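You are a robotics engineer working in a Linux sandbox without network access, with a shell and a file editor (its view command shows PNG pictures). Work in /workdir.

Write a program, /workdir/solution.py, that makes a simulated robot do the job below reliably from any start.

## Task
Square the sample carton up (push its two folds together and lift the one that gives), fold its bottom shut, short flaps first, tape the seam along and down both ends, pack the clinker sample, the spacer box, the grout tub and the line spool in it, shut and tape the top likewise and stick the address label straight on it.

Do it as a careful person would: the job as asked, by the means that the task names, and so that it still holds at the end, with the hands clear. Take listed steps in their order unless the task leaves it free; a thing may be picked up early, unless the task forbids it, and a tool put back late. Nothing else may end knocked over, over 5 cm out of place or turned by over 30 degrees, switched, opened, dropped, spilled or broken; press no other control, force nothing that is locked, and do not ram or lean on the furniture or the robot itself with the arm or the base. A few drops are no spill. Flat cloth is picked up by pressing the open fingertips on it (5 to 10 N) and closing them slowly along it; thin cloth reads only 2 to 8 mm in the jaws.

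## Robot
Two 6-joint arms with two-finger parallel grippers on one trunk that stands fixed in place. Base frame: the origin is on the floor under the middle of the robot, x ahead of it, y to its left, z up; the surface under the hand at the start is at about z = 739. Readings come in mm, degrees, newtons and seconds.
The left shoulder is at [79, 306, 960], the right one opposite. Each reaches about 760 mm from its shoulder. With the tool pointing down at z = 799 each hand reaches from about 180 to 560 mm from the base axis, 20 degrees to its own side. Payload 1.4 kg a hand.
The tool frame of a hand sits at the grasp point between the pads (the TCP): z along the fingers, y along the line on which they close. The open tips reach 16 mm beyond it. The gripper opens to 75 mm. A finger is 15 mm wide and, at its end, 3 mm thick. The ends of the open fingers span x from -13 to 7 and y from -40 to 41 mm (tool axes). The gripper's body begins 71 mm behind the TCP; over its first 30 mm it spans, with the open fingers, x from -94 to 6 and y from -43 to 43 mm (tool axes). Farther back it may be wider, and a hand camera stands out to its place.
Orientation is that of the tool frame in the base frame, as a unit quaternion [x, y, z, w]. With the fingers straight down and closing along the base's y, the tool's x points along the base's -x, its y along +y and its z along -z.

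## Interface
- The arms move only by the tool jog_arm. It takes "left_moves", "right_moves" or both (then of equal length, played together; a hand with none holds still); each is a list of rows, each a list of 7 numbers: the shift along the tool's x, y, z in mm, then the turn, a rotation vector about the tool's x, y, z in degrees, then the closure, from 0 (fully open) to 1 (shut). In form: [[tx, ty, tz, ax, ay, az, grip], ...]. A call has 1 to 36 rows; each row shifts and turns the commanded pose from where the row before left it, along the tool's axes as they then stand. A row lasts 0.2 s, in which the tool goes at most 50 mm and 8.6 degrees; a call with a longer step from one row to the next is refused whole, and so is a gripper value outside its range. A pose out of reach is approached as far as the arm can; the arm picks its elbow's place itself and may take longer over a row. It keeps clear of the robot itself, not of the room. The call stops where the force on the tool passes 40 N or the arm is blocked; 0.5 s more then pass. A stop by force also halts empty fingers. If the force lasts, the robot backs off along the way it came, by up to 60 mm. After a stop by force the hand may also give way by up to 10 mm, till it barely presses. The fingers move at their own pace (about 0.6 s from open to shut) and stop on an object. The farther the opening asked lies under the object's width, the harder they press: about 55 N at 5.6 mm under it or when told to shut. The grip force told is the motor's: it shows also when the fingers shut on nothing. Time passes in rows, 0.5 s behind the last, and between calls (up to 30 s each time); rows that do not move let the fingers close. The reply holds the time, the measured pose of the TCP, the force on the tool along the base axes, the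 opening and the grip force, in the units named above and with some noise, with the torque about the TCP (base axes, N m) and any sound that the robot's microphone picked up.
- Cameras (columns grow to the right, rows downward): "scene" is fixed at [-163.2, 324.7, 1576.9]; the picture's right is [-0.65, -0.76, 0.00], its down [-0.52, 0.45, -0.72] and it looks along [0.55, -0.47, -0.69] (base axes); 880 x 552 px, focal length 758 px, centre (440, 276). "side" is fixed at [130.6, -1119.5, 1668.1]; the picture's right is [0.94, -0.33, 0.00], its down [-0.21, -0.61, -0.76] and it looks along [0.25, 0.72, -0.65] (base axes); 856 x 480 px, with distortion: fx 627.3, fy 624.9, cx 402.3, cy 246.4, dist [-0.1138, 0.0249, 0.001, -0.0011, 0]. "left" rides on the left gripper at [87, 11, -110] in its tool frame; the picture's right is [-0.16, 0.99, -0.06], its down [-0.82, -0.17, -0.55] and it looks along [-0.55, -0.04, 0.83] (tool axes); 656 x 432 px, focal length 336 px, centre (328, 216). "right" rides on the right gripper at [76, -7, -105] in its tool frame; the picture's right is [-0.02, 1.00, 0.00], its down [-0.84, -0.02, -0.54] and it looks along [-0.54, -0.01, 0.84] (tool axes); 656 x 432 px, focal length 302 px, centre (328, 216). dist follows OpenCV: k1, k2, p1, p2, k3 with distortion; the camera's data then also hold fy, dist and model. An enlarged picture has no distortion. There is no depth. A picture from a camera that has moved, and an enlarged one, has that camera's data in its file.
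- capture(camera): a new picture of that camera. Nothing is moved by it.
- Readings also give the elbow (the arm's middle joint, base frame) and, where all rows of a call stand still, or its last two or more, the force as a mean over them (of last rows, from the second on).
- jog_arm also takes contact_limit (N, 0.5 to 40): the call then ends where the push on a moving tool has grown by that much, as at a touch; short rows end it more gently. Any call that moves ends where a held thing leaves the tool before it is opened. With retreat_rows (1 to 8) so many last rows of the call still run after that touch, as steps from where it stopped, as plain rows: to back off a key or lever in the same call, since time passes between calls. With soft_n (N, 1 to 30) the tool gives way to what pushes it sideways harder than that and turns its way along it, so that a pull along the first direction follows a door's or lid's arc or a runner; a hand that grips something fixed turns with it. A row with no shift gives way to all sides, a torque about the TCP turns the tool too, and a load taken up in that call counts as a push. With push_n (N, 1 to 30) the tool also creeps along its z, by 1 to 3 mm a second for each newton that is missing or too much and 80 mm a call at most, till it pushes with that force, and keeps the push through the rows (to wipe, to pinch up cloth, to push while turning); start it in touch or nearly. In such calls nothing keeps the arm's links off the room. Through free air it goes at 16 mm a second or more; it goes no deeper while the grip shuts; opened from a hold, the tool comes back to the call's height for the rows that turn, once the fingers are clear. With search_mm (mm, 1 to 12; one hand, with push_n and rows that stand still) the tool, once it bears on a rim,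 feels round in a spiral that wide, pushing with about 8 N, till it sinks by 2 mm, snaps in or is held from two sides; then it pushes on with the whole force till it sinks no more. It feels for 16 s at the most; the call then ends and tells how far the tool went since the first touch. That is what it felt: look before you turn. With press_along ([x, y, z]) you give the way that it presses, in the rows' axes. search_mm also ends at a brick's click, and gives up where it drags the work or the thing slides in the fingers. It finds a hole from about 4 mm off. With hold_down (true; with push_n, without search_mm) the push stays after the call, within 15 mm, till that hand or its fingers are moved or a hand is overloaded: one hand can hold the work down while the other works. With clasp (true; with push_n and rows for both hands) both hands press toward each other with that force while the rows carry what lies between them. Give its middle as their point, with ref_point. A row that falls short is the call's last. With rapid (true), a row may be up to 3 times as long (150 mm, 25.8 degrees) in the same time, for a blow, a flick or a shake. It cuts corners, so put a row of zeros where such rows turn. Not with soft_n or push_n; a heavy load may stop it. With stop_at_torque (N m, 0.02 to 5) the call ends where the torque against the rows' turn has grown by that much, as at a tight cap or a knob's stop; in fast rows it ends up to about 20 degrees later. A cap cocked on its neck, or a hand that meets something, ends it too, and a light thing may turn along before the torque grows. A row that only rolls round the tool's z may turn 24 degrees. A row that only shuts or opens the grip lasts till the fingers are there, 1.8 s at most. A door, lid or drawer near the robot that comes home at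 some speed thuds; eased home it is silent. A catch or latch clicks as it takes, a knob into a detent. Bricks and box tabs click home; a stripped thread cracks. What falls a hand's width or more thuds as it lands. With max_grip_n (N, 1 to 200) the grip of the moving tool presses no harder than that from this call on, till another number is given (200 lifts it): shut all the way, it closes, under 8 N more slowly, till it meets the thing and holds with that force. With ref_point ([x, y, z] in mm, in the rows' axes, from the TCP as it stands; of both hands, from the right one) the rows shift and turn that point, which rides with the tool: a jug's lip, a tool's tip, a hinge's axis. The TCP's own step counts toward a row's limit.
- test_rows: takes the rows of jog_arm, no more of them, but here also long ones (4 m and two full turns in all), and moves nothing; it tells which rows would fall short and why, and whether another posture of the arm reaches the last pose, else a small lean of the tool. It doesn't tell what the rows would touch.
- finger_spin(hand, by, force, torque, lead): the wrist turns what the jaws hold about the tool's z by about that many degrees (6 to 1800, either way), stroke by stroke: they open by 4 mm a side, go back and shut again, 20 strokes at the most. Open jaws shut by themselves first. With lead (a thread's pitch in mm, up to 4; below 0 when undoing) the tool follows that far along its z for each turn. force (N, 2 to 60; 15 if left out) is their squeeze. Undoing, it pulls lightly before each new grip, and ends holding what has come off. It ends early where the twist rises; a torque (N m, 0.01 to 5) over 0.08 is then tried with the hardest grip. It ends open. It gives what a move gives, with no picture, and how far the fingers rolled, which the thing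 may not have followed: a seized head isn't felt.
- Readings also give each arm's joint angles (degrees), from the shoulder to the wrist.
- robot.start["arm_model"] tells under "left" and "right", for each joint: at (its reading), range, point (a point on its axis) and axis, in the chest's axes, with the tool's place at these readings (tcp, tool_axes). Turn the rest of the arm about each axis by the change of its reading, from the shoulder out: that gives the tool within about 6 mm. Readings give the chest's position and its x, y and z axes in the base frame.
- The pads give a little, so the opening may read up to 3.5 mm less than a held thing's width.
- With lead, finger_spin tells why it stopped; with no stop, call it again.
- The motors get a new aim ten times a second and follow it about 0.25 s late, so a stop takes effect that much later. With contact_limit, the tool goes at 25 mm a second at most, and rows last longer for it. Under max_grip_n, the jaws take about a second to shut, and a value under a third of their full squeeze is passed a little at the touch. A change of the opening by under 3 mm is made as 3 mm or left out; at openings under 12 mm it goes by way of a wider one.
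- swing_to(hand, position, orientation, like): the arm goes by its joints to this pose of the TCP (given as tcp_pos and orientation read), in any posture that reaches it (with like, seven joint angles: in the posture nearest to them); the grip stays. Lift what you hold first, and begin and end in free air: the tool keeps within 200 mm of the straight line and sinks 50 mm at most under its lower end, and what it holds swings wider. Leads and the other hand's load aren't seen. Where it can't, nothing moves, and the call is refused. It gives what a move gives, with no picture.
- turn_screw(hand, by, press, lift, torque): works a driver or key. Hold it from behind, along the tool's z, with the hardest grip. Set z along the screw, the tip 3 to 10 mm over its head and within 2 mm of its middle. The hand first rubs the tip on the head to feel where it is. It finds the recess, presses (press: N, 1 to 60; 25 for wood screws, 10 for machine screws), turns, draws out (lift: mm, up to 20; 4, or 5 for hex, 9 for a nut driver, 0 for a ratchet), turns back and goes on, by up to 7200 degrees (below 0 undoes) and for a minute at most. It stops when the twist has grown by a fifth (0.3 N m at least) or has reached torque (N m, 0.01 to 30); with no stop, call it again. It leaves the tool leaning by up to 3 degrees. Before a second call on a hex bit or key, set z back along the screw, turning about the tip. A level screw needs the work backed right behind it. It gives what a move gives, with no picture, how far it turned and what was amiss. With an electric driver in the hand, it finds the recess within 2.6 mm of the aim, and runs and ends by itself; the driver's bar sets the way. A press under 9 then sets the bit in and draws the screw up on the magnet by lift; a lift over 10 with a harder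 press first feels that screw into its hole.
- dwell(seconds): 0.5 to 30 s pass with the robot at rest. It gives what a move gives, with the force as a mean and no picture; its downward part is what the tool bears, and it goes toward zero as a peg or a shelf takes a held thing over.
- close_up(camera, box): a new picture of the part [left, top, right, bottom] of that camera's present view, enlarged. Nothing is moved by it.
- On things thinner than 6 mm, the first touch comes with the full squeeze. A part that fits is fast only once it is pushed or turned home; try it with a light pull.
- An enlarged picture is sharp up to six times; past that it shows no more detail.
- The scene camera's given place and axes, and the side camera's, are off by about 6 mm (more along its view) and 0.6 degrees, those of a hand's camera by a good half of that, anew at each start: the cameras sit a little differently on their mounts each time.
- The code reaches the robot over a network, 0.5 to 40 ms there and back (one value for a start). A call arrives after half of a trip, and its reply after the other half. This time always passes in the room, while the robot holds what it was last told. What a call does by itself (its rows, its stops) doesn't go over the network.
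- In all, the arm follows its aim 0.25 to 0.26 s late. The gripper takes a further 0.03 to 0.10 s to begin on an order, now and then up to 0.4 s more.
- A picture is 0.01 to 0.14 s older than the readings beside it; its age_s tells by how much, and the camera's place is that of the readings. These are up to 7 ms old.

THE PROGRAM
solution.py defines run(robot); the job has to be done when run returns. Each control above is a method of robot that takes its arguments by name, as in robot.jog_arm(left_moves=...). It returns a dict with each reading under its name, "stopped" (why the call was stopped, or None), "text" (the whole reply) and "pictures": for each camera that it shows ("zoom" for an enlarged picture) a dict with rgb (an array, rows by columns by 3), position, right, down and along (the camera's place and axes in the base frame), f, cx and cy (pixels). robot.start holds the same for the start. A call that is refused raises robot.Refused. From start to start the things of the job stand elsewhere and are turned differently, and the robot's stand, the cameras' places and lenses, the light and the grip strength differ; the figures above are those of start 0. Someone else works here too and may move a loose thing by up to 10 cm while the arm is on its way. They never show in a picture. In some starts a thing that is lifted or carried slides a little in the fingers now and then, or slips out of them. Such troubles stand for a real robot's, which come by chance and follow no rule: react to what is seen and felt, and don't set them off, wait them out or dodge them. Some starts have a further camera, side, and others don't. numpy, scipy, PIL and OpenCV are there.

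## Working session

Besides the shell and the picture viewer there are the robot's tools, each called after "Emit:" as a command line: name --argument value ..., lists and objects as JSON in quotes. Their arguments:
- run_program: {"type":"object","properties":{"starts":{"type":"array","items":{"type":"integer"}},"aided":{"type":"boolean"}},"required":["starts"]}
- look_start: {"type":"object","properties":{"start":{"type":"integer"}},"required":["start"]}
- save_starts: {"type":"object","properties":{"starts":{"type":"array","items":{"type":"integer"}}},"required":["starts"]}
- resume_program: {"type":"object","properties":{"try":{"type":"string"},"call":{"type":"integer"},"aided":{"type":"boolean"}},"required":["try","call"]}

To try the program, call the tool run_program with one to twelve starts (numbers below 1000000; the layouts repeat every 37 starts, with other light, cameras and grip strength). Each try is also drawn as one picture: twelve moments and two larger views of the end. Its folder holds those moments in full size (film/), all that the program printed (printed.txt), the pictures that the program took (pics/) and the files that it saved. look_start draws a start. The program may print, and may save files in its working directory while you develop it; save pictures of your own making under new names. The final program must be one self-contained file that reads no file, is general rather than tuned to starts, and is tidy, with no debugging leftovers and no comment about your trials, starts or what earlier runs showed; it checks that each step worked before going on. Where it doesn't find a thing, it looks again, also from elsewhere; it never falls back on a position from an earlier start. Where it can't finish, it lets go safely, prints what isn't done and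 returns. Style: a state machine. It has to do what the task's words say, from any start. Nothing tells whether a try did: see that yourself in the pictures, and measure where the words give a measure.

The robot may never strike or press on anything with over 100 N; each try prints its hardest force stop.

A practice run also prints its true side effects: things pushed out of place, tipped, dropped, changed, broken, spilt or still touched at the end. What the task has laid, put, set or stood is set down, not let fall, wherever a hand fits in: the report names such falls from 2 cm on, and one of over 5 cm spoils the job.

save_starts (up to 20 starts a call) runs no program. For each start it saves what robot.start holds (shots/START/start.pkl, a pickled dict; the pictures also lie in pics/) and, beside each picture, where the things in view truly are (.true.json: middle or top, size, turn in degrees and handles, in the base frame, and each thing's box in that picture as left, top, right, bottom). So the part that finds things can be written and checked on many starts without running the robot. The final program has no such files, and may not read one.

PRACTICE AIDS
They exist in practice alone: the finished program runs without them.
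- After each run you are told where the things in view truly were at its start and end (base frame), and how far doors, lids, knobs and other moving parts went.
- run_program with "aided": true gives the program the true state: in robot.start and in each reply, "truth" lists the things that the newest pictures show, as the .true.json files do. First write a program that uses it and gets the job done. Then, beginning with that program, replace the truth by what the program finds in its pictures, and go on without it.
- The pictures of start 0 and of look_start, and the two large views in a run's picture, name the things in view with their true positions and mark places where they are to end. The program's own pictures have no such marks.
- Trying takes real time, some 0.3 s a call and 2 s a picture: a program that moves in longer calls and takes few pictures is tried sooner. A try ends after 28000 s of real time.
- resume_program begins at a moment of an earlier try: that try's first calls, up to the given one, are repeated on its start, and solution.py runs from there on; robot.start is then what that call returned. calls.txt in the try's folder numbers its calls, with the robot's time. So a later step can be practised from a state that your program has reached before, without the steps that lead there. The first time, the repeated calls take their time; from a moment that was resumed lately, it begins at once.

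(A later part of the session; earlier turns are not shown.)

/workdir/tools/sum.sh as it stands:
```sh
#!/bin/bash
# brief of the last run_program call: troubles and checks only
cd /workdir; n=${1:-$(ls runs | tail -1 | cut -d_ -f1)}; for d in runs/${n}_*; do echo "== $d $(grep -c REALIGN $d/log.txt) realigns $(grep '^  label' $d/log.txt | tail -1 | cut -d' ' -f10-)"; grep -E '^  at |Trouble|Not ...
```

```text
truly, at the start (base frame, mm): sample carton middle [495.0, -127.0, 747.0], turned -131.0 degrees; clinker sample middle [354.0, 172.0, 757.0], turned 97.0 degrees; sample carton inside top [461.0, -97.0, 829.0], turned -131.0 degrees; spacer box middle [463.0, 95.0, 762.0], turned 120.0 degrees; grout tub middle [446.0, 203.0, 763.0], turned -121.0 degrees; line spool middle [362.0, 317.0, 763.0], turned -81.0 degrees; address label middle [588.0, 95.0, 820.0], turned -81.0 degrees; sample carton back bottom flap middle [321.0, -187.0, 756.0], turned to 0.0 degrees (shut 90.0, open 0.0); sample carton right bottom flap middle [304.0, -212.0, 750.0], turned to -0.0 degrees (shut 90.0, open 0.0); sample carton back wall middle [390.0, -247.0, 756.0], turned to 178.0 degrees (shut 90.0, open 0.0); sample carton front bottom flap middle [426.0, -67.0, 747.0], turned to 0.0 degrees (shut 90.0, open 0.0); sample carton left bottom flap middle [449.0, -46.0, 754.0], turned to 0.0 degrees (shut 90.0, open 0.0); sample carton right wall middle [370.0, -270.0, 750.0], turned to 2.0 degrees (shut 90.0, open 0.0); sample carton left wall middle [515.0, -104.0, 754.0], turned to 2.0 degrees (shut 90.0, open 0.0); sample carton back top flap middle [458.0, -307.0, 756.0], turned to 0.0 degrees (shut 90.0, open 0.0); sample carton right top flap middle [436.0, -327.0, 750.0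], turned to -0.0 degrees (shut 90.0, open 0.0)
truly, at the end (base frame, mm): sample carton middle [550.0, -181.0, 797.0], turned -56.0 degrees; clinker sample middle [445.0, -220.0, 764.0], turned 120.0 degrees; sample carton inside top [482.0, -227.0, 753.0], turned -56.0 degrees; spacer box middle [517.0, -219.0, 768.0], turned 124.0 degrees; grout tub middle [513.0, -296.0, 770.0], turned 124.0 degrees; address label middle [588.0, 95.0, 820.0], turned -81.0 degrees; red tape gun middle [443.0, -564.0, 774.0], turned 32.0 degrees; sample carton back wall middle [411.0, -268.0, 797.0], turned to 87.9 degrees (shut 90.0, open 0.0); sample carton back top flap middle [445.0, -245.0, 848.0], turned to 90.2 degrees (shut 90.0, open 0.0); crayon pack middle [557.0, 325.0, 756.0], turned -23.0 degrees; spare tape roll middle [442.0, -704.0, 770.0], turned -95.0 degrees; sample carton right top flap middle [522.0, -283.0, 844.0], turned to 90.0 degrees (shut 90.0, open 0.0); sample carton back bottom flap middle [445.0, -245.0, 747.0], turned to 90.0 degrees (shut 90.0, open 0.0); sample carton right wall middle [543.0, -317.0, 797.0], turned to 92.1 degrees (shut 90.0, open 0.0); sample carton left top flap middle [439.0, -167.0, 844.0], turned to 90.0 degrees (shut 90.0, open 0.0); sample carton right bottom flap middle [522.0, -283.0, 751.0], turned to 89.7 degrees (shut 90.0, open 0.0)
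truly, parts that move: sample carton back bottom flap turns from 90 (shut) to 0 (open) degrees: 0 at the start, -20.7 to 90.3 on the way, 90 at the end; sample carton right bottom flap turns from 90 (shut) to 0 (open) degrees: -0 at the start, -0.3 to 126 on the way, 89.7 at the end; sample carton back wall turns from 90 (shut) to 0 (open) degrees: 178 at the start, 45 to 178 on the way, 87.9 at the end; sample carton front bottom flap turns from 90 (shut) to 0 (open) degrees: 0 at the start, -21.8 to 90.3 on the way, 90 at the end; sample carton left bottom flap turns from 90 (shut) to 0 (open) degrees: 0 at the start, -0.1 to 126.7 on the way, 89.7 at the end; sample carton right wall turns from 90 (shut) to 0 (open) degrees: 2 at the start, 2 to 135 on the way, 92.1 at the end; sample carton left wall turns from 90 (shut) to 0 (open) degrees: 2 at the start, 2 to 135 on the way, 92.1 at the end; sample carton back top flap turns from 90 (shut) to 0 (open) degrees: 0 at the start, -21.5 to 90.3 on the way, 90.2 at the end

start 279: the program ran to its end; ended at 1954 s after 1667 calls; force stops 0; side effects: none; picture: runs/110_start279/film.png
truly, at the start (base frame, mm): sample carton middle [494.0, -340.0, 737.0], turned -84.0 degrees; clinker sample middle [533.0, -98.0, 748.0], turned 117.0 degrees; sample carton inside top [450.0, -345.0, 819.0], turned -84.0 degrees; spacer box middle [458.0, 55.0, 753.0], turned 26.0 degrees; grout tub middle [445.0, -95.0, 756.0], turned -5.0 degrees; line spool middle [564.0, 17.0, 753.0], turned -73.0 degrees; address label middle [683.0, -12.0, 811.0], turned -97.0 degrees; sample carton left bottom flap middle [404.0, -319.0, 744.0], turned to 0.0 degrees (shut 90.0, open 0.0); sample carton front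 bottom flap middle [403.0, -349.0, 737.0], turned to 0.0 degrees (shut 90.0, open 0.0); sample carton left wall middle [491.0, -310.0, 744.0], turned to 2.0 degrees (shut 90.0, open 0.0); sample carton back bottom flap middle [419.0, -508.0, 747.0], turned to 0.0 degrees (shut 90.0, open 0.0); sample carton left top flap middle [578.0, -301.0, 744.0], turned to 0.0 degrees (shut 90.0, open 0.0); sample carton back wall middle [510.0, -499.0, 747.0], turned to 178.0 degrees (shut 90.0, open 0.0); sample carton front top flap middle [585.0, -331.0, 737.0], turned to 0.0 degrees (shut 90.0, open 0.0); sample carton back top flap middle [601.0, -490.0, 747.0], turned to 0.0 degrees (shut 90.0, open 0.0)
truly, at the end (base frame, mm): sample carton middle [554.0, -156.0, 788.0], turned -54.0 degrees; clinker sample middle [455.0, -194.0, 755.0], turned -60.0 degrees; sample carton inside top [488.0, -204.0, 743.0], turned -54.0 degrees; spacer box middle [527.0, -187.0, 759.0], turned -55.0 degrees; grout tub middle [517.0, -266.0, 763.0], turned -29.0 degrees; line spool middle [476.0, -115.0, 760.0], turned 95.0 degrees; address label middle [456.0, -226.0, 841.0], turned -143.0 degrees; sample carton back wall middle [419.0, -247.0, 788.0], turned to 87.8 degrees (shut 90.0, open 0.0); sample carton back top flap middle [452.0, -223.0, 839.0], turned to 90.2 degrees (shut 90.0, open 0.0); sample carton right top flap middle [530.0, -258.0, 835.0], turned to 89.9 degrees (shut 90.0, open 0.0); sample carton back bottom flap middle [452.0, -223.0, 737.0], turned to 90.0 degrees (shut 90.0, open 0.0); sample carton right wall middle [553.0, -292.0, 788.0], turned to 92.2 degrees (shut 90.0, open 0.0); red tape gun middle [528.0, -677.0, 765.0], turned -7.0 degrees; sample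 carton left top flap middle [443.0, -145.0, 835.0], turned to 89.9 degrees (shut 90.0, open 0.0)
truly, parts that move: sample carton left bottom flap turns from 90 (shut) to 0 (open) degrees: 0 at the start, -0.2 to 127.3 on the way, 89.7 at the end; sample carton front bottom flap turns from 90 (shut) to 0 (open) degrees: 0 at the start, -21.6 to 90.3 on the way, 90 at the end; sample carton left wall turns from 90 (shut) to 0 (open) degrees: 2 at the start, 2 to 135 on the way, 92.2 at the end; sample carton back bottom flap turns from 90 (shut) to 0 (open) degrees: 0 at the start, -20.7 to 90.3 on the way, 90 at the end; sample carton left top flap turns from 90 (shut) to 0 (open) degrees: 0 at the start, -1.9 to 121.1 on the way, 89.9 at the end; sample carton back wall turns from 90 (shut) to 0 (open) degrees: 178 at the start, 45 to 178 on the way, 87.8 at the end; sample carton front top flap turns from 90 (shut) to 0 (open) degrees: 0 at the start, -20.6 to 90.3 on the way, 90.2 at the end; sample carton back top flap turns from 90 (shut) to 0 (open) degrees: 0 at the start, -21.3 to 90.3 on the way, 90.2 at the end

start 280: the program ran to its end; ended at 1861 s after 1562 calls; force stops 0; side effects: none; picture: runs/110_start280/film.png
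truly, at the start (base frame, mm): sample carton middle [504.0, -102.0, 741.0], turned -88.0 degrees; clinker sample middle [322.0, 335.0, 753.0], turned -74.0 degrees; sample carton inside top [459.0, -103.0, 823.0], turned -88.0 degrees; spacer box middle [455.0, 112.0, 756.0], turned -89.0 degrees; grout tub middle [340.0, 93.0, 759.0], turned -80.0 degrees; line spool middle [462.0, 225.0, 759.0], turned -47.0 degrees; address label middle [566.0, 176.0, 815.0], turned -109.0 degrees; sample carton left bottom flap middle [416.0, -74.0, 748.0], turned to 0.0 degrees (shut 90.0, open 0.0); sample carton front bottom flap middle [413.0, -105.0, 741.0], turned to 0.0 degrees (shut 90.0, open 0.0); sample carton left wall middle [503.0, -72.0, 748.0], turned to 2.0 degrees (shut 90.0, open 0.0); sample carton back bottom flap middle [417.0, -264.0, 751.0], turned to 0.0 degrees (shut 90.0, open 0.0); sample carton right bottom flap middle [422.0, -294.0, 744.0], turned to -0.0 degrees (shut 90.0, open 0.0); crayon pack middle [487.0, 364.0, 750.0], turned 39.0 degrees; sample carton back wall middle [509.0, -262.0, 751.0], turned to 178.0 degrees (shut 90.0, open 0.0); label feeder middle [591.0, 168.0, 777.0], turned -109.0 degrees; sample carton left top flap middle [590.0, -69.0, 748.0], turned to 0.0 degrees (shut 90.0, open 0.0)
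truly, at the end (base frame, mm): sample carton middle [553.0, -155.0, 792.0], turned -55.0 degrees; clinker sample middle [455.0, -206.0, 760.0], turned -57.0 degrees; sample carton inside top [486.0, -201.0, 747.0], turned -55.0 degrees; spacer box middle [523.0, -186.0, 763.0], turned 126.0 degrees; grout tub middle [523.0, -273.0, 766.0], turned -115.0 degrees; line spool middle [482.0, -124.0, 766.0], turned 5.0 degrees; address label middle [453.0, -224.0, 845.0], turned -145.0 degrees; crayon pack middle [487.0, 364.0, 750.0], turned 39.0 degrees; sample carton back wall middle [421.0, -252.0, 792.0], turned to 91.7 degrees (shut 90.0, open 0.0); sample carton back top flap middle [454.0, -228.0, 843.0], turned to 90.2 degrees (shut 90.0, open 0.0); red tape gun middle [529.0, -517.0, 769.0], turned 34.0 degrees; sample carton right top flap middle [527.0, -262.0, 839.0], turned to 89.9 degrees (shut 90.0, open 0.0); sample carton back bottom flap middle [454.0, -228.0, 741.0], turned to 90.0 degrees (shut 90.0, open 0.0); sample carton right wall middle [551.0, -295.0, 792.0], turned to 88.3 degrees (shut 90.0, open 0.0); sample carton left top flap middle [447.0, -144.0, 839.0], turned to 89.9 degrees (shut 90.0, open 0.0); sample carton right bottom flap middle [527.0, -262.0, 745.0], turned to 89.7 degrees (shut 90.0, open 0.0)
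truly, parts that move: sample carton left bottom flap turns from 90 (shut) to 0 (open) degrees: 0 at the start, -0.9 to 127.7 on the way, 89.7 at the end; sample carton front bottom flap turns from 90 (shut) to 0 (open) degrees: 0 at the start, -21.5 to 90.3 on the way, 90 at the end; sample carton left wall turns from 90 (shut) to 0 (open) degrees: 2 at the start, 2 to 135 on the way, 88.3 at the end; sample carton back bottom flap turns from 90 (shut) to 0 (open) degrees: 0 at the start, -20.5 to 90.3 on the way, 90 at the end; sample carton right bottom flap turns from 90 (shut) to 0 (open) degrees: -0 at the start, -0 to 126.7 on the way, 89.7 at the end; sample carton back wall turns from 90 (shut) to 0 (open) degrees: 178 at the start, 45 to 178 on the way, 91.7 at the end; sample carton left top flap turns from 90 (shut) to 0 (open) degrees: 0 at the start, -2.3 to 121.1 on the way, 89.9 at the end; sample carton right wall turns from 90 (shut) to 0 (open) degrees: 2 at the start, 2 to 135 on the way, 88.3 at the end

start 281: the program ran to its end; ended at 1967 s after 1616 calls; force stops 0; side effects: none; picture: runs/110_start281/film.png
truly, at the start (base frame, mm): sample carton middle [459.0, -255.0, 737.0], turned -131.0 degrees; clinker sample middle [288.0, 45.0, 747.0], turned 85.0 degrees; sample carton inside top [426.0, -225.0, 818.0], turned -131.0 degrees; spacer box middle [364.0, 7.0, 753.0], turned -84.0 degrees; grout tub middle [398.0, 148.0, 754.0], turned 155.0 degrees; line spool middle [261.0, 175.0, 752.0], turned -116.0 degrees; address label middle [494.0, 32.0, 810.0], turned -112.0 degrees; sample carton back bottom flap middle [285.0, -316.0, 746.0], turned to 0.0 degrees (shut 90.0, open 0.0); sample carton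 front bottom flap middle [390.0, -195.0, 737.0], turned to 0.0 degrees (shut 90.0, open 0.0); sample carton back wall middle [354.0, -375.0, 746.0], turned to 178.0 degrees (shut 90.0, open 0.0); sample carton left bottom flap middle [413.0, -175.0, 743.0], turned to 0.0 degrees (shut 90.0, open 0.0); sample carton right bottom flap middle [269.0, -341.0, 739.0], turned to -0.0 degrees (shut 90.0, open 0.0); label feeder middle [518.0, 22.0, 772.0], turned -112.0 degrees; sample carton left wall middle [479.0, -232.0, 743.0], turned to 2.0 degrees (shut 90.0, open 0.0); sample carton right wall middle [335.0, -398.0, 739.0], turned to 2.0 degrees (shut 90.0, open 0.0); sample carton back top flap middle [423.0, -435.0, 746.0], turned to 0.0 degrees (shut 90.0, open 0.0)
truly, at the end (base frame, mm): sample carton middle [531.0, -210.0, 787.0], turned -61.0 degrees; clinker sample middle [425.0, -245.0, 754.0], turned 119.0 degrees; sample carton inside top [459.0, -250.0, 743.0], turned -61.0 degrees; spacer box middle [496.0, -238.0, 760.0], turned -62.0 degrees; grout tub middle [485.0, -322.0, 761.0], turned 104.0 degrees; line spool middle [457.0, -168.0, 759.0], turned -27.0 degrees; address label middle [422.0, -267.0, 840.0], turned -151.0 degrees; crayon pack middle [445.0, 266.0, 746.0], turned 14.0 degrees; sample carton back wall middle [388.0, -290.0, 787.0], turned to 90.3 degrees (shut 90.0, open 0.0); sample carton back top flap middle [423.0, -270.0, 838.0], turned to 90.2 degrees (shut 90.0, open 0.0); red tape gun middle [434.0, -631.0, 764.0], turned -18.0 degrees; sample carton right top flap middle [494.0, -313.0, 834.0], turned to 89.9 degrees (shut 90.0, open 0.0); sample carton right wall middle [513.0, -348.0, 787.0], turned to 89.7 degrees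 (shut 90.0, open 0.0); sample carton back bottom flap middle [423.0, -270.0, 737.0], turned to 90.0 degrees (shut 90.0, open 0.0); sample carton left top flap middle [425.0, -188.0, 834.0], turned to 89.9 degrees (shut 90.0, open 0.0); sample carton front top flap middle [495.0, -230.0, 838.0], turned to 90.2 degrees (shut 90.0, open 0.0)
truly, parts that move: sample carton back bottom flap turns from 90 (shut) to 0 (open) degrees: 0 at the start, -20.1 to 90.3 on the way, 90 at the end; sample carton front bottom flap turns from 90 (shut) to 0 (open) degrees: 0 at the start, -21 to 90.3 on the way, 90 at the end; sample carton back wall turns from 90 (shut) to 0 (open) degrees: 178 at the start, 45 to 178 on the way, 90.3 at the end; sample carton left bottom flap turns from 90 (shut) to 0 (open) degrees: 0 at the start, -0.6 to 127.8 on the way, 89.7 at the end; sample carton right bottom flap turns from 90 (shut) to 0 (open) degrees: -0 at the start, -0 to 123 on the way, 89.7 at the end; sample carton left wall turns from 90 (shut) to 0 (open) degrees: 2 at the start, 2 to 135 on the way, 89.7 at the end; sample carton right wall turns from 90 (shut) to 0 (open) degrees: 2 at the start, 2 to 135 on the way, 89.7 at the end; sample carton back top flap turns from 90 (shut) to 0 (open) degrees: 0 at the start, -21 to 90.3 on the way, 90.2 at the end

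start 282: the program ran to its end; ended at 1853 s after 1604 calls; force stops 0; side effects: none; picture: runs/110_start282/film.png
truly, at the start (base frame, mm): sample carton middle [434.0, -96.0, 751.0], turned -84.0 degrees; clinker sample middle [366.0, 97.0, 761.0], turned 67.0 degrees; sample carton inside top [390.0, -100.0, 832.0], turned -84.0 degrees; spacer box middle [455.0, 182.0, 767.0], turned -148.0 degrees; grout tub middle [386.0, 288.0, 767.0], turned 45.0 degrees; line spool middle [625.0, 12.0, 767.0], turned -45.0 degrees; address label middle [585.0, 139.0, 824.0], turned -85.0 degrees; sample carton front bottom flap middle [343.0, -105.0, 751.0], turned to 0.0 degrees (shut 90.0, open 0.0); sample carton left bottom flap middle [344.0, -75.0, 757.0], turned to 0.0 degrees (shut 90.0, open 0.0); sample carton back bottom flap middle [359.0, -264.0, 760.0], turned to 0.0 degrees (shut 90.0, open 0.0); sample carton left wall middle [431.0, -66.0, 757.0], turned to 2.0 degrees (shut 90.0, open 0.0); sample carton right bottom flap middle [366.0, -294.0, 753.0], turned to -0.0 degrees (shut 90.0, open 0.0); sample carton back wall middle [450.0, -255.0, 760.0], turned to 178.0 degrees (shut 90.0, open 0.0); sample carton right wall middle [453.0, -285.0, 753.0], turned to 2.0 degrees (shut 90.0, open 0.0); sample carton left top flap middle [518.0, -58.0, 757.0], turned to 0.0 degrees (shut 90.0, open 0.0); sample carton front top flap middle [525.0, -87.0, 751.0], turned to 0.0 degrees (shut 90.0, open 0.0)
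truly, at the end (base frame, mm): sample carton middle [566.0, -159.0, 801.0], turned -54.0 degrees; clinker sample middle [462.0, -202.0, 768.0], turned 125.0 degrees; sample carton inside top [500.0, -207.0, 757.0], turned -54.0 degrees; spacer box middle [532.0, -187.0, 774.0], turned -54.0 degrees; grout tub middle [529.0, -273.0, 775.0], turned -40.0 degrees; line spool middle [486.0, -123.0, 774.0], turned 65.0 degrees; address label middle [467.0, -228.0, 854.0], turned -143.0 degrees; crayon pack middle [520.0, 355.0, 759.0], turned 13.0 degrees; sample carton back wall middle [432.0, -253.0, 801.0], turned to 88.8 degrees (shut 90.0, open 0.0); red tape gun middle [524.0, -523.0, 778.0], turned 63.0 degrees; sample carton back top flap middle [465.0, -229.0, 852.0], turned to 90.2 degrees (shut 90.0, open 0.0); sample carton right top flap middle [542.0, -263.0, 848.0], turned to 89.9 degrees (shut 90.0, open 0.0); sample carton back bottom flap middle [465.0, -229.0, 751.0], turned to 90.0 degrees (shut 90.0, open 0.0); sample carton right wall middle [565.0, -296.0, 801.0], turned to 91.2 degrees (shut 90.0, open 0.0); sample carton left top flap middle [456.0, -149.0, 848.0], turned to 89.9 degrees (shut 90.0, open 0.0); spare tape roll middle [577.0, -691.0, 772.0], turned 95.0 degrees
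truly, parts that move: sample carton front bottom flap turns from 90 (shut) to 0 (open) degrees: 0 at the start, -21 to 90.3 on the way, 90 at the end; sample carton left bottom flap turns from 90 (shut) to 0 (open) degrees: 0 at the start, 0 to 127.9 on the way, 89.7 at the end; sample carton back bottom flap turns from 90 (shut) to 0 (open) degrees: 0 at the start, -20.4 to 90.3 on the way, 90 at the end; sample carton left wall turns from 90 (shut) to 0 (open) degrees: 2 at the start, 2 to 135 on the way, 91.2 at the end; sample carton right bottom flap turns from 90 (shut) to 0 (open) degrees: -0 at the start, -0.1 to 126.2 on the way, 89.7 at the end; sample carton back wall turns from 90 (shut) to 0 (open) degrees: 178 at the start, 45 to 178 on the way, 88.8 at the end; sample carton right wall turns from 90 (shut) to 0 (open) degrees: 2 at the start, 2 to 135 on the way, 91.2 at the end; sample carton left top flap turns from 90 (shut) to 0 (open) degrees: 0 at the start, 0 to 120.9 on the way, 89.9 at the end

start 283: the program ran to its end; ended at 1866 s after 1628 calls; force stops 0; side effects: none; picture: runs/110_start283/film.png
truly, at the start (base frame, mm): sample carton middle [484.0, -286.0, 749.0], turned -76.0 degrees; clinker sample middle [445.0, -102.0, 759.0], turned -145.0 degrees; sample carton inside top [441.0, -297.0, 831.0], turned -76.0 degrees; spacer box middle [577.0, -12.0, 764.0], turned -16.0 degrees; grout tub middle [637.0, 54.0, 767.0], turned 133.0 degrees; line spool middle [471.0, 38.0, 764.0], turned -10.0 degrees; address label middle [689.0, -52.0, 822.0], turned -90.0 degrees; sample carton left bottom flap middle [392.0, -279.0, 756.0], turned to 0.0 degrees (shut 90.0, open 0.0); sample carton front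 bottom flap middle [395.0, -309.0, 749.0], turned to 0.0 degrees (shut 90.0, open 0.0); sample carton back bottom flap middle [434.0, -464.0, 758.0], turned to 0.0 degrees (shut 90.0, open 0.0); sample carton left wall middle [476.0, -257.0, 756.0], turned to 2.0 degrees (shut 90.0, open 0.0); sample carton back wall middle [523.0, -441.0, 758.0], turned to 178.0 degrees (shut 90.0, open 0.0); sample carton left top flap middle [561.0, -236.0, 756.0], turned to 0.0 degrees (shut 90.0, open 0.0); sample carton front top flap middle [572.0, -264.0, 749.0], turned to 0.0 degrees (shut 90.0, open 0.0); sample carton back top flap middle [611.0, -419.0, 758.0], turned to 0.0 degrees (shut 90.0, open 0.0); red tape gun middle [555.0, -656.0, 776.0], turned -18.0 degrees
truly, at the end (base frame, mm): sample carton middle [548.0, -154.0, 800.0], turned -54.0 degrees; clinker sample middle [445.0, -194.0, 766.0], turned 121.0 degrees; sample carton inside top [482.0, -202.0, 755.0], turned -54.0 degrees; spacer box middle [514.0, -177.0, 771.0], turned 126.0 degrees; grout tub middle [509.0, -263.0, 774.0], turned 140.0 degrees; line spool middle [469.0, -116.0, 771.0], turned 113.0 degrees; address label middle [450.0, -223.0, 852.0], turned -146.0 degrees; sample carton back wall middle [412.0, -245.0, 800.0], turned to 87.8 degrees (shut 90.0, open 0.0); sample carton back top flap middle [445.0, -221.0, 850.0], turned to 90.2 degrees (shut 90.0, open 0.0); sample carton right top flap middle [524.0, -256.0, 846.0], turned to 89.9 degrees (shut 90.0, open 0.0); sample carton back bottom flap middle [445.0, -221.0, 749.0], turned to 90.0 degrees (shut 90.0, open 0.0); sample carton right wall middle [546.0, -290.0, 800.0], turned to 92.2 degrees (shut 90.0, open 0.0); sample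 carton left top flap middle [437.0, -143.0, 846.0], turned to 89.9 degrees (shut 90.0, open 0.0)
truly, parts that move: sample carton left bottom flap turns from 90 (shut) to 0 (open) degrees: 0 at the start, 0 to 127.9 on the way, 89.7 at the end; sample carton front bottom flap turns from 90 (shut) to 0 (open) degrees: 0 at the start, -21.5 to 90.3 on the way, 90 at the end; sample carton back bottom flap turns from 90 (shut) to 0 (open) degrees: 0 at the start, -20.5 to 90.3 on the way, 90 at the end; sample carton left wall turns from 90 (shut) to 0 (open) degrees: 2 at the start, 2 to 135 on the way, 92.2 at the end; sample carton back wall turns from 90 (shut) to 0 (open) degrees: 178 at the start, 45 to 178 on the way, 87.8 at the end; sample carton left top flap turns from 90 (shut) to 0 (open) degrees: 0 at the start, -1.1 to 124.4 on the way, 89.9 at the end; sample carton front top flap turns from 90 (shut) to 0 (open) degrees: 0 at the start, -20.3 to 90.3 on the way, 90.2 at the end; sample carton back top flap turns from 90 (shut) to 0 (open) degrees: 0 at the start, -21.2 to 90.3 on the way, 90.2 at the end
```

```bash
cd /workdir && tools/sum.sh 110 2>&1 | cut -c1-220 | head -120
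```

```text
== runs/110_start272 5 realigns 
1   at tape>travel>jog! shut and tape the top: stopped in row 14 (right hand): the held thing left the tool; the commanded pose is now the measured one
6   at recover>let_go>break_off>locate! shut and tape the top: the tape gun is not to be seen
1 Not done: shut and tape the top; stick the label on; put the tape gun back
== runs/110_start273 3 realigns q0.47 true None
1    >> # 988 the right forearm leant on something, up to 6 N 
== runs/110_start274 1 realigns 
1   at pack>bring>approach>locate! pack the grout tub: the grout tub is not to be seen
1   at recover>inspect>watch>travel>readings_for! pack the grout tub: the right hand cannot reach [ 170. -208.  475.]
1   at recover>inspect>watch>travel>readings_for! pack the grout tub: the right hand cannot reach [ 170. -207.  475.]
1   at recover>inspect>watch>travel>readings_for! pack the grout tub: the right hand cannot reach [ 170. -205.  474.]
1   at recover>inspect>watch>travel>readings_for! pack the grout tub: the right hand cannot reach [ 171. -203.  473.]
1   at recover>inspect>watch>travel>readings_for! pack the grout tub: the right hand cannot reach [ 171. -201.  471.]
1   at recover>inspect>watch>travel>readings_for! pack the grout tub: the right hand cannot reach [ 172. -200.  471.]
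1   at recover>inspect>watch>travel>readings_for! pack the grout tub: the right hand cannot reach [ 174. -218.  475.]
1 Not done: pack the grout tub; pack the line spool; pack the clinker sample; pack the spacer box; shut and tape the top; stick the 
== runs/110_start275 4 realigns q0.60 true None
== runs/110_start276 5 realigns q0.54 true None
== runs/110_start277 4 realigns q0.40 true None
== runs/110_start278 4 realigns 
7   at check_tape! shut and tape the top: the tape does not lie along the seam and down both ends
1 Not done: shut and tape the top; stick the label on; put the tape gun back
== runs/110_start279 5 realigns q0.50 true None
== runs/110_start280 4 realigns q0.52 true None
1   at pack>bring>take>jog! pack the grout tub: stopped in row 7 (right hand): the held thing left the tool; the commanded pose is now the measured one
== runs/110_start281 2 realigns q0.49 true None
1   at pack>bring>take! pack the line spool: the right hand did not get the line spool
1   at tape! shut and tape the top: the tape did not take
== runs/110_start282 3 realigns q0.44 true None
1   at check_tape! shut and tape the top: the tape does not lie along the seam and down both ends
== runs/110_start283 5 realigns q0.59 true None
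```

```bash
cd /workdir && wc -l src/*.py
```

```text
   146 src/a_base.py
   204 src/b_arm.py
    63 src/c_view.py
   294 src/d_rig.py
   135 src/e_calib.py
   170 src/f_find.py
   119 src/g_things.py
   242 src/h_poses.py
   235 src/i_scene.py
   239 src/j_porter.py
   132 src/j_squaring.py
   709 src/k_job.py
  2688 total
```

```bash
cd /workdir && tail -40 runs/110_start272/log.txt | cut -c1-220; echo ======; tail -45 runs/110_start274/log.txt | cut -c1-220
```

```text
  1623 find tape gun (528 -501 66) q0.32 err (0 0 0)
  at tape>approach>locate
Trouble in trying to shut and tape the top: the tape gun is not to be seen
1623 RECOVER
  1641 track (467 -230 35) W87 (91 91 90 91) q0.30 | true 
1641 REALIGN
  1669 track (467 -229 35) W87 (92 92 55 56) q0.43 | true 
1669 READY_GUN
1669 FOLD_SHORT
1669 FOLD_LONG
1722 HOLD_SHUT
  1726 track (466 -231 34) W87 (90 90 90 90) q0.48 | true 
  1747 track (467 -233 36) W87 (90 90 92 93) q0.36 | true 
1747 TAPE
  1755 find tape gun (528 -501 66) q0.32 err (0 0 0)
  1761 find tape gun (528 -501 66) q0.31 err (0 0 0)
  1767 find tape gun (528 -501 66) q0.32 err (0 0 0)
  1773 find tape gun (528 -501 66) q0.33 err (0 0 0)
  1779 find tape gun (528 -501 66) q0.33 err (0 0 0)
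  at tape>approach>locate
Trouble in trying to shut and tape the top: the tape gun is not to be seen
1779 RECOVER
  1797 track (467 -231 35) W87 (90 90 91 90) q0.29 | true 
1797 READY_GUN
1797 FOLD_SHORT
1797 FOLD_LONG
1842 HOLD_SHUT
  1846 track (465 -232 34) W87 (90 90 90 90) q0.48 | true 
  1867 track (467 -233 36) W87 (90 90 92 92) q0.35 | true 
1867 TAPE
  1875 find tape gun (528 -501 66) q0.32 err (0 0 0)
  1881 find tape gun (528 -501 66) q0.29 err (0 0 0)
  1887 find tape gun (528 -501 66) q0.32 err (0 0 0)
  1893 find tape gun (528 -501 66) q0.33 err (0 0 0)
  1899 find tape gun (528 -501 66) q0.33 err (0 0 0)
  at tape>approach>locate
Trouble in trying to shut and tape the top: the tape gun is not to be seen
1899 RECOVER
  1917 track (467 -234 35) W87 (91 91 90 91) q0.31 | true 
Not done: shut and tape the top; stick the label on; put the tape gun back
======
  586 find tape gun (519 -661 17) q0.69 err (0 0 0)
  miss tape gun right (1 -1) q0.68
  down 0 (-1 1 0) open 27
  608 track (469 -217 34) W92 (90 90 90 90) q0.44 | true 
  slip tape gun (-3 1 3 0 0 0) q0.43 true centre 
  slip tape gun (-3 0 1 0 0 0) q0.58 true centre 
678 CHECK_TAPE
  698 track (470 -217 34) W92 (90 90 90 90) q0.45 | true 
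  tape 9999999999500 5444444443000 (True, True, True)
698 TIP_OVER
  728 track (467 -201 33) W92 (-1 3 0 2) q0.45 | true 
728 STAND
  766 track (467 -218 32) W92 (1 0 1 1) q0.47 | true 
766 SPREAD
  805 track (466 -219 31) W92 (1 -2 -8 -9) q0.45 | true 
805 PACK
  816 find grout tub (316 129 0) q0.34 err (0 0 0)
  822 find grout tub (316 129 0) q0.28 err (0 0 0)
  828 find grout tub (316 129 0) q0.26 err (0 0 0)
  834 find grout tub (316 129 0) q0.31 err (0 0 0)
  840 find grout tub (316 129 0) q0.31 err (0 0 0)
  at pack>bring>approach>locate
Trouble in trying to pack the grout tub: the grout tub is not to be seen
840 RECOVER
  at recover>inspect>watch>travel>readings_for
Trouble in trying to pack the grout tub: the right hand cannot reach [ 170. -208.  475.]
847 RECOVER
  at recover>inspect>watch>travel>readings_for
Trouble in trying to pack the grout tub: the right hand cannot reach [ 170. -207.  475.]
854 RECOVER
  at recover>inspect>watch>travel>readings_for
Trouble in trying to pack the grout tub: the right hand cannot reach [ 170. -205.  474.]
861 RECOVER
  at recover>inspect>watch>travel>readings_for
Trouble in trying to pack the grout tub: the right hand cannot reach [ 171. -203.  473.]
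868 RECOVER
  at recover>inspect>watch>travel>readings_for
Trouble in trying to pack the grout tub: the right hand cannot reach [ 171. -201.  471.]
875 RECOVER
  at recover>inspect>watch>travel>readings_for
Trouble in trying to pack the grout tub: the right hand cannot reach [ 172. -200.  471.]
882 RECOVER
  at recover>inspect>watch>travel>readings_for
Trouble in trying to pack the grout tub: the right hand cannot reach [ 174. -218.  475.]
Not done: pack the grout tub; pack the line spool; pack the clinker sample; pack the spacer box; shut and tape the top; stick the label on; put the tape gun back
```

```bash
cd /workdir && cat src/i_scene.py
```

```text
# ---------------------------------------------------------------- the scene

LINE_OF_SIGHT = unit((-0.3, 0, 0.95))


class Scene:
    """Where the things are, as last seen, and the ways to look at them."""

    def __init__(self, rig):
        self.rig, self.places, self.views = rig, {}, []
        self.carton = self.edge = None

    def note(self, name, place, floor=0.0):
        self.places[name] = vec(*place)
        self.rig.things[name] = [block.moved(pose(floor * Z)) for block in KINDS[name].shape(*place)]
        if name == CARTON:
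            self.carton = Carton(*place, True, False, 2)

    def note_carton(self, carton):
        self.carton, self.rig.things[CARTON] = carton, carton.blocks()

    def survey(self):
        """Look over the bench from many sides, calibrate on these views and find the bench in them."""
        rig, views, postures = self.rig, [], []
        rig.things = {"unseen": [Block(pose((600, 0, -39)), (900, 2000, 340)), Block(pose((820, 0, 111)), (400, 2000, 500))]}
        rig.right.travel(rig.right.chain.forward(vec(*SURVEY["right"][-1])), 0)
        for hand in rig.hands:
            for joints in SURVEY[hand.side]:
                hand.travel(hand.chain.forward(vec(*joints)), 0)
                hand.move(hand.aim)
                views.append(rig.see(hand.side))
                postures.append([rig.left.joints, rig.right.joints])
        for y in (130, -200, -530):
            views += rig.close_ups(vec(480, y, 0), 270)
        calibrate(rig, views, postures + postures[-1:] * (len(views) - len(postures)))
        self.edge = placed(*scan(bench_edge, (), np.arange(-14, 14, 0.5), views,
                                 lambda grid: (abs(grid[..., 1] + 200) < 3) & (grid[..., 0] < 430))[0])
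        self.note_bench()
        return views

    def note_bench(self):
        """The bench counts as a little lower than it is; a slanted wall stands for all that is at its back."""
        backdrop = self.edge @ pose((400, 0, 0), rot(35 * Y)) @ pose((100, 0, 150))
        self.rig.things = {"bench": [Block(self.edge @ pose((400, 0, -60)), (800, 2000, 100))],
                           "backdrop": [Block(backdrop, (200, 2000, 400))]}

    def clear_of(self, points, *but):
        """How far each point is from the nearest known thing on the bench."""
        blocks = self.rig.obstacles("bench", "backdrop", *but)
        return np.min([np.full(points.shape[:-1], 999.0), *(block.distance(points) for block in blocks)], axis=0)

    def find(self, name, views, radius=math.inf, least=0.35):
        """Look for a thing within a radius of its last place, also tipped over; tell whether it was found."""
        kind, last = KINDS[name], self.places.get(name)
        sizes = kind.sizes if last is None else last[3:]
        spread = [4, 4, 0.7 * np.ptp(kind.yaws[:2]), *(0.06 * (last is None) * size for size in sizes)]
        others = self.rig.obstacles("bench", "backdrop", name)

        def allowed(grid):
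            coarse = self.clear_of(grid[::4, ::4] * (1, 1, 0) + 20 * Z, name) > 5
            near = True if last is None else np.linalg.norm(grid[..., :2] - last[:2], axis=-1) < radius
            return cv2.resize(np.uint8(coarse), grid.shape[1::-1]) * near * (apply(inverse(self.edge), grid)[..., 0] > 15)

        def fitted(*guess):
            middle = vec(*guess[:2], 20)
            nearest = sorted((view for view in views if view.frames(middle)), key=lambda view: view.scale(middle))[:6]
            guesses = handle_turns(fit(kind.shape, guess, (9, 9, 3, 0), nearest, others)[0], nearest) if name == GUN else [guess]
            place, quality = max((fit(kind.shape, guess, spread, nearest, others) for guess in guesses), key=lambda result: result[1])
            body, *parts = kind.shape(*place)
            return place, quality if parts else quality * np.clip(4 * colour_share(body, nearest, others), 0.5, 1)

        def fits():
            if last is not None:
                yield fitted(*last)
            for form in (sizes,) if last is None or not kind.tipped else (sizes, kind.tipped(sizes)):
                yield from (fitted(*spot, *form) for spot in scan(kind.shape, form, kind.yaws, views, allowed, others))

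        def merit(result):
            return result[1] - 0.05 * (last is not None and any(result[0][3:] != sizes))

        best, quality = best_of(fits(), merit, math.inf if last is None else 0.45)
        self.quality = quality
        if quality > least:
            self.note(name, best[0])
        return quality > least

    def review(self, names):
        """Note which of these things new pictures show elsewhere; tell whether there are any."""
        views, moved = self.glance(vec(450, -170, 20), 400), False
        for name in names:
            last, carton = self.places[name], self.carton
            if self.find(name, views, 130, 0.42) and norm(self.places[name][:2] - last[:2]) > 9 and self.has_left(name, last):
                moved = True
            else:
                self.note(name, last)
                self.carton = carton
        return moved

    def has_left(self, name, place):
        """Whether a closer look bears out that a thing has left a place."""
        hand = self.rig.left if name in LOADS else self.rig.right
        post = hand.aim
        self.note(name, place)
        self.look(hand, vec(*place[:2], 20), 380)
        shift = self.locate(name, hand)
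        hand.travel(post)
        return shift > 9

    def viewpoint(self, hand, point, distance, turn=0, pitch=15):
        """A free pose from which the hand's camera looks at a point."""
        bearing = hand.bearing(point) + turn
        poses = (pose(point, pointing(bearing + aside, pitch + up)) @ pose(-hand.camera[:3, 3] - far * distance * LINE_OF_SIGHT)
                 for far in (1, 1.3, 0.85) for aside in (0, -25, 25, -50, 50) for up in (0, 15, -15, 30))
        return choose(poses, lambda tool: min(hand.margin([tool]), ball_clearance(hand.sweep([tool]), hand.other.body())),
                      "look at the work", enough=30, least=10)

    def look(self, hand, point, *stance):
        hand.travel(self.viewpoint(hand, point, *stance))
        hand.move(hand.aim)
        return self.rig.see(hand.side)

    def locate(self, name, hand):
        """Find a thing again, first from where the hand is and then from elsewhere; tell how far it has moved."""
        last = self.places.get(name, vec(460, 300 * hand.way - 100))
        middle = vec(*last[:2], 20)
        views = [self.rig.see(hand.side), *self.rig.close_ups(middle, 250)]
        helper = hand.other if name in LOADS else hand
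        for radius, looker, turn in ((130, hand, 0), (160, helper, 15), (160, hand, 35), (250, hand, -35), (math.inf, None, 0)):
            if self.find(name, views, radius):
                return norm(self.places[name][:2] - last[:2])
            if looker:
                with contextlib.suppress(Trouble):
                    views.append(self.look(looker, middle, 380, turn))
        raise Trouble(f"the {name} is not to be seen")

    def miss(self, name, hand):
        """How far (x, y) a thing seems off its place to a hand's camera, which shares the arm's errors with the fingers."""
        place = self.places[name]
        spot, quality = fit(lambda x, y: KINDS[name].shape(x, y, *place[2:]), place[:2], (4, 4), [self.rig.see(hand.side)],
                            self.rig.obstacles("bench", "backdrop", name))
        print('  miss', name, hand.side, I((spot - place[:2]) @ hand.tool[:2, :2]), 'q%.2f' % quality)
        return (spot - place[:2]) * (quality > 0.45)

    def glance(self, centre, radius):
        """New pictures from where the hands are and from the fixed cameras."""
        return [*(self.rig.see(side) for side in SIDES), *self.rig.close_ups(centre, radius)]

    def track(self, shift=6.0, turn=2.5, corner=0.0, flaps=0.0, unknown=(), rivals=()):
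        """Correct the carton's state by new pictures and tell whether it was found.

        The numbers tell how unsure each part of the state is; unknown flaps may stand at any angle;
        rivals are quite other states that it may be in.
        """
        self.views = self.glance(self.carton.frame[:3, 3], 260)
        spread = vec(shift, shift, turn, corner, flaps, flaps, flaps, flaps)
        cartons = [self.carton, *rivals]
        carton, quality = self.best_fit(cartons, spread)
        if quality < 0.38:
            offsets = itertools.product(range(-120, 121, 48), range(-120, 121, 48), (0, -20, 20))
            starts = (start.moved(start.place + offset) for offset, start in itertools.product(offsets, cartons))
            elsewhere = self.best_fit([self.best_fit(starts, (16, 16, 8, 0, 0, 0, 0, 0))[0]], spread)
            if elsewhere[1] > quality + 0.07:
                carton, quality = elsewhere
        self.quality = quality
        if quality > 0.28:
            self.note_carton(carton)
            for k in unknown:
                self.expect({k: self.flap_angle(k)})
        return quality > 0.28

    def best_fit(self, cartons, spread):
        """Of some guesses at the carton, the one that can be fitted best to the last views, fitted, and how well."""
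        others = self.rig.obstacles("bench", "backdrop", CARTON)

        def fitted(old):
            def carton_at(x, y, yaw, corner, *flaps):
                return Carton(x, y, yaw, old.lying, old.sealed, corner, flaps)

            state, quality = fit(lambda *state: carton_at(*state).blocks(), (*old.place, old.corner, *old.flaps), spread, self.views, others)
            return carton_at(*state), quality

        return max(map(fitted, cartons), key=lambda result: result[1])

    def flap_angle(self, k, benefit=0.08):
        """The angle at which a flap shows best; the expected one has the benefit of the doubt."""
        others = self.carton.blocks()
        del others[k]
        fits = (fit(lambda angle: [self.carton.flap(k, angle)], [start], [2], self.views, others) for start in range(-18, 91, 6))
        return max((quality + benefit * (abs(angle - self.carton.flaps[k]) < 12), angle) for (angle,), quality in fits)[1]

    def contrast(self, spot, aside, outward):
        """How much a spot of the carton stands out from the card beside it in the last views that face it; None if unseen."""
        points = apply(self.carton.frame, np.outer((-1, 0, 1), aside)[:, None] + np.outer(range(-6, 7, 3), X) + spot)
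        colours = [contrasts(view.colours(points)).mean(1) for view in self.views
                   if unit(apply(inverse(self.carton.frame), view.frame[:3, 3]) - spot) @ outward > (0.05 if outward[2] else 0.3)
                   and in_sight(view, points.reshape(-1, 3), self.rig.obstacles("bench", "backdrop")).all()]
        return max((min(norm(middle - one), norm(middle - other)) for one, middle, other in colours), default=None)

    def covered(self, spots, aside, outward=Z):
        """For each of the spots that is in sight, whether something other than card shows there."""
        return [value > 0.075 for value in (self.contrast(spot, aside, outward) for spot in spots) if value is not None]

    def tape_shows(self):
        """Whether the last views show tape along the seam, and whether on each end wall, as far as that is in sight."""
        top = self.covered([(0, y, TOP + 2) for y in range(-90, 91, 30)], 45 * X)
        ends = (self.covered([(0, way * (END + 3), z) for z in (24, 30)], 45 * X, way * Y) for way in (1, -1))
        return 2 * sum(top) > len(top), *(any(end) or not end for end in ends)

    def label_shows(self):
        return any(self.covered([(x, y, TOP + 2) for x in (-40, -55) for y in (-20, 0, 20)], 85 * Y))

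    def label_place(self, expected, spread):
        """The label's middle and turn (x, y, yaw) on the carton, if the last views show it near a pose, else None."""
        def blocks(*miss):
            return [Block(expected @ pose(miss[:3], rot(miss[3:])), (76, 114, 1))]

        miss, quality = fit(blocks, np.zeros(6), spread, self.views)
        seen_label(self, expected, miss, quality, blocks(*miss))
        return (*(inverse(self.carton.frame) @ blocks(*miss)[0].frame)[:2, 3], miss[5]) if quality > 0.3 else None

    def read_flaps(self):
        """Take the angles of all flaps from the last views; what lies under a folded flap is shut, and likely so under tape."""
        self.expect(dict.fromkeys(range(4), 90))
        front = self.flap_angle(FRONT, 0.15 * self.tape_shows()[0])
        self.expect({FRONT: front, BACK: front})
        self.expect({BACK: self.flap_angle(BACK, 0.15 if front > 72 else 0.05)})
        for k in (LEFT, RIGHT) * int(self.carton.flaps[2:].max() < 22):
            self.expect({k: self.flap_angle(k, 0)})

    def expect(self, angles):
        """Take some flaps (number: angle) to stand otherwise."""
        old = self.carton
        self.note_carton(Carton(*old.place, old.lying, old.sealed, old.corner, [angles.get(*flap) for flap in enumerate(old.flaps)]))
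```

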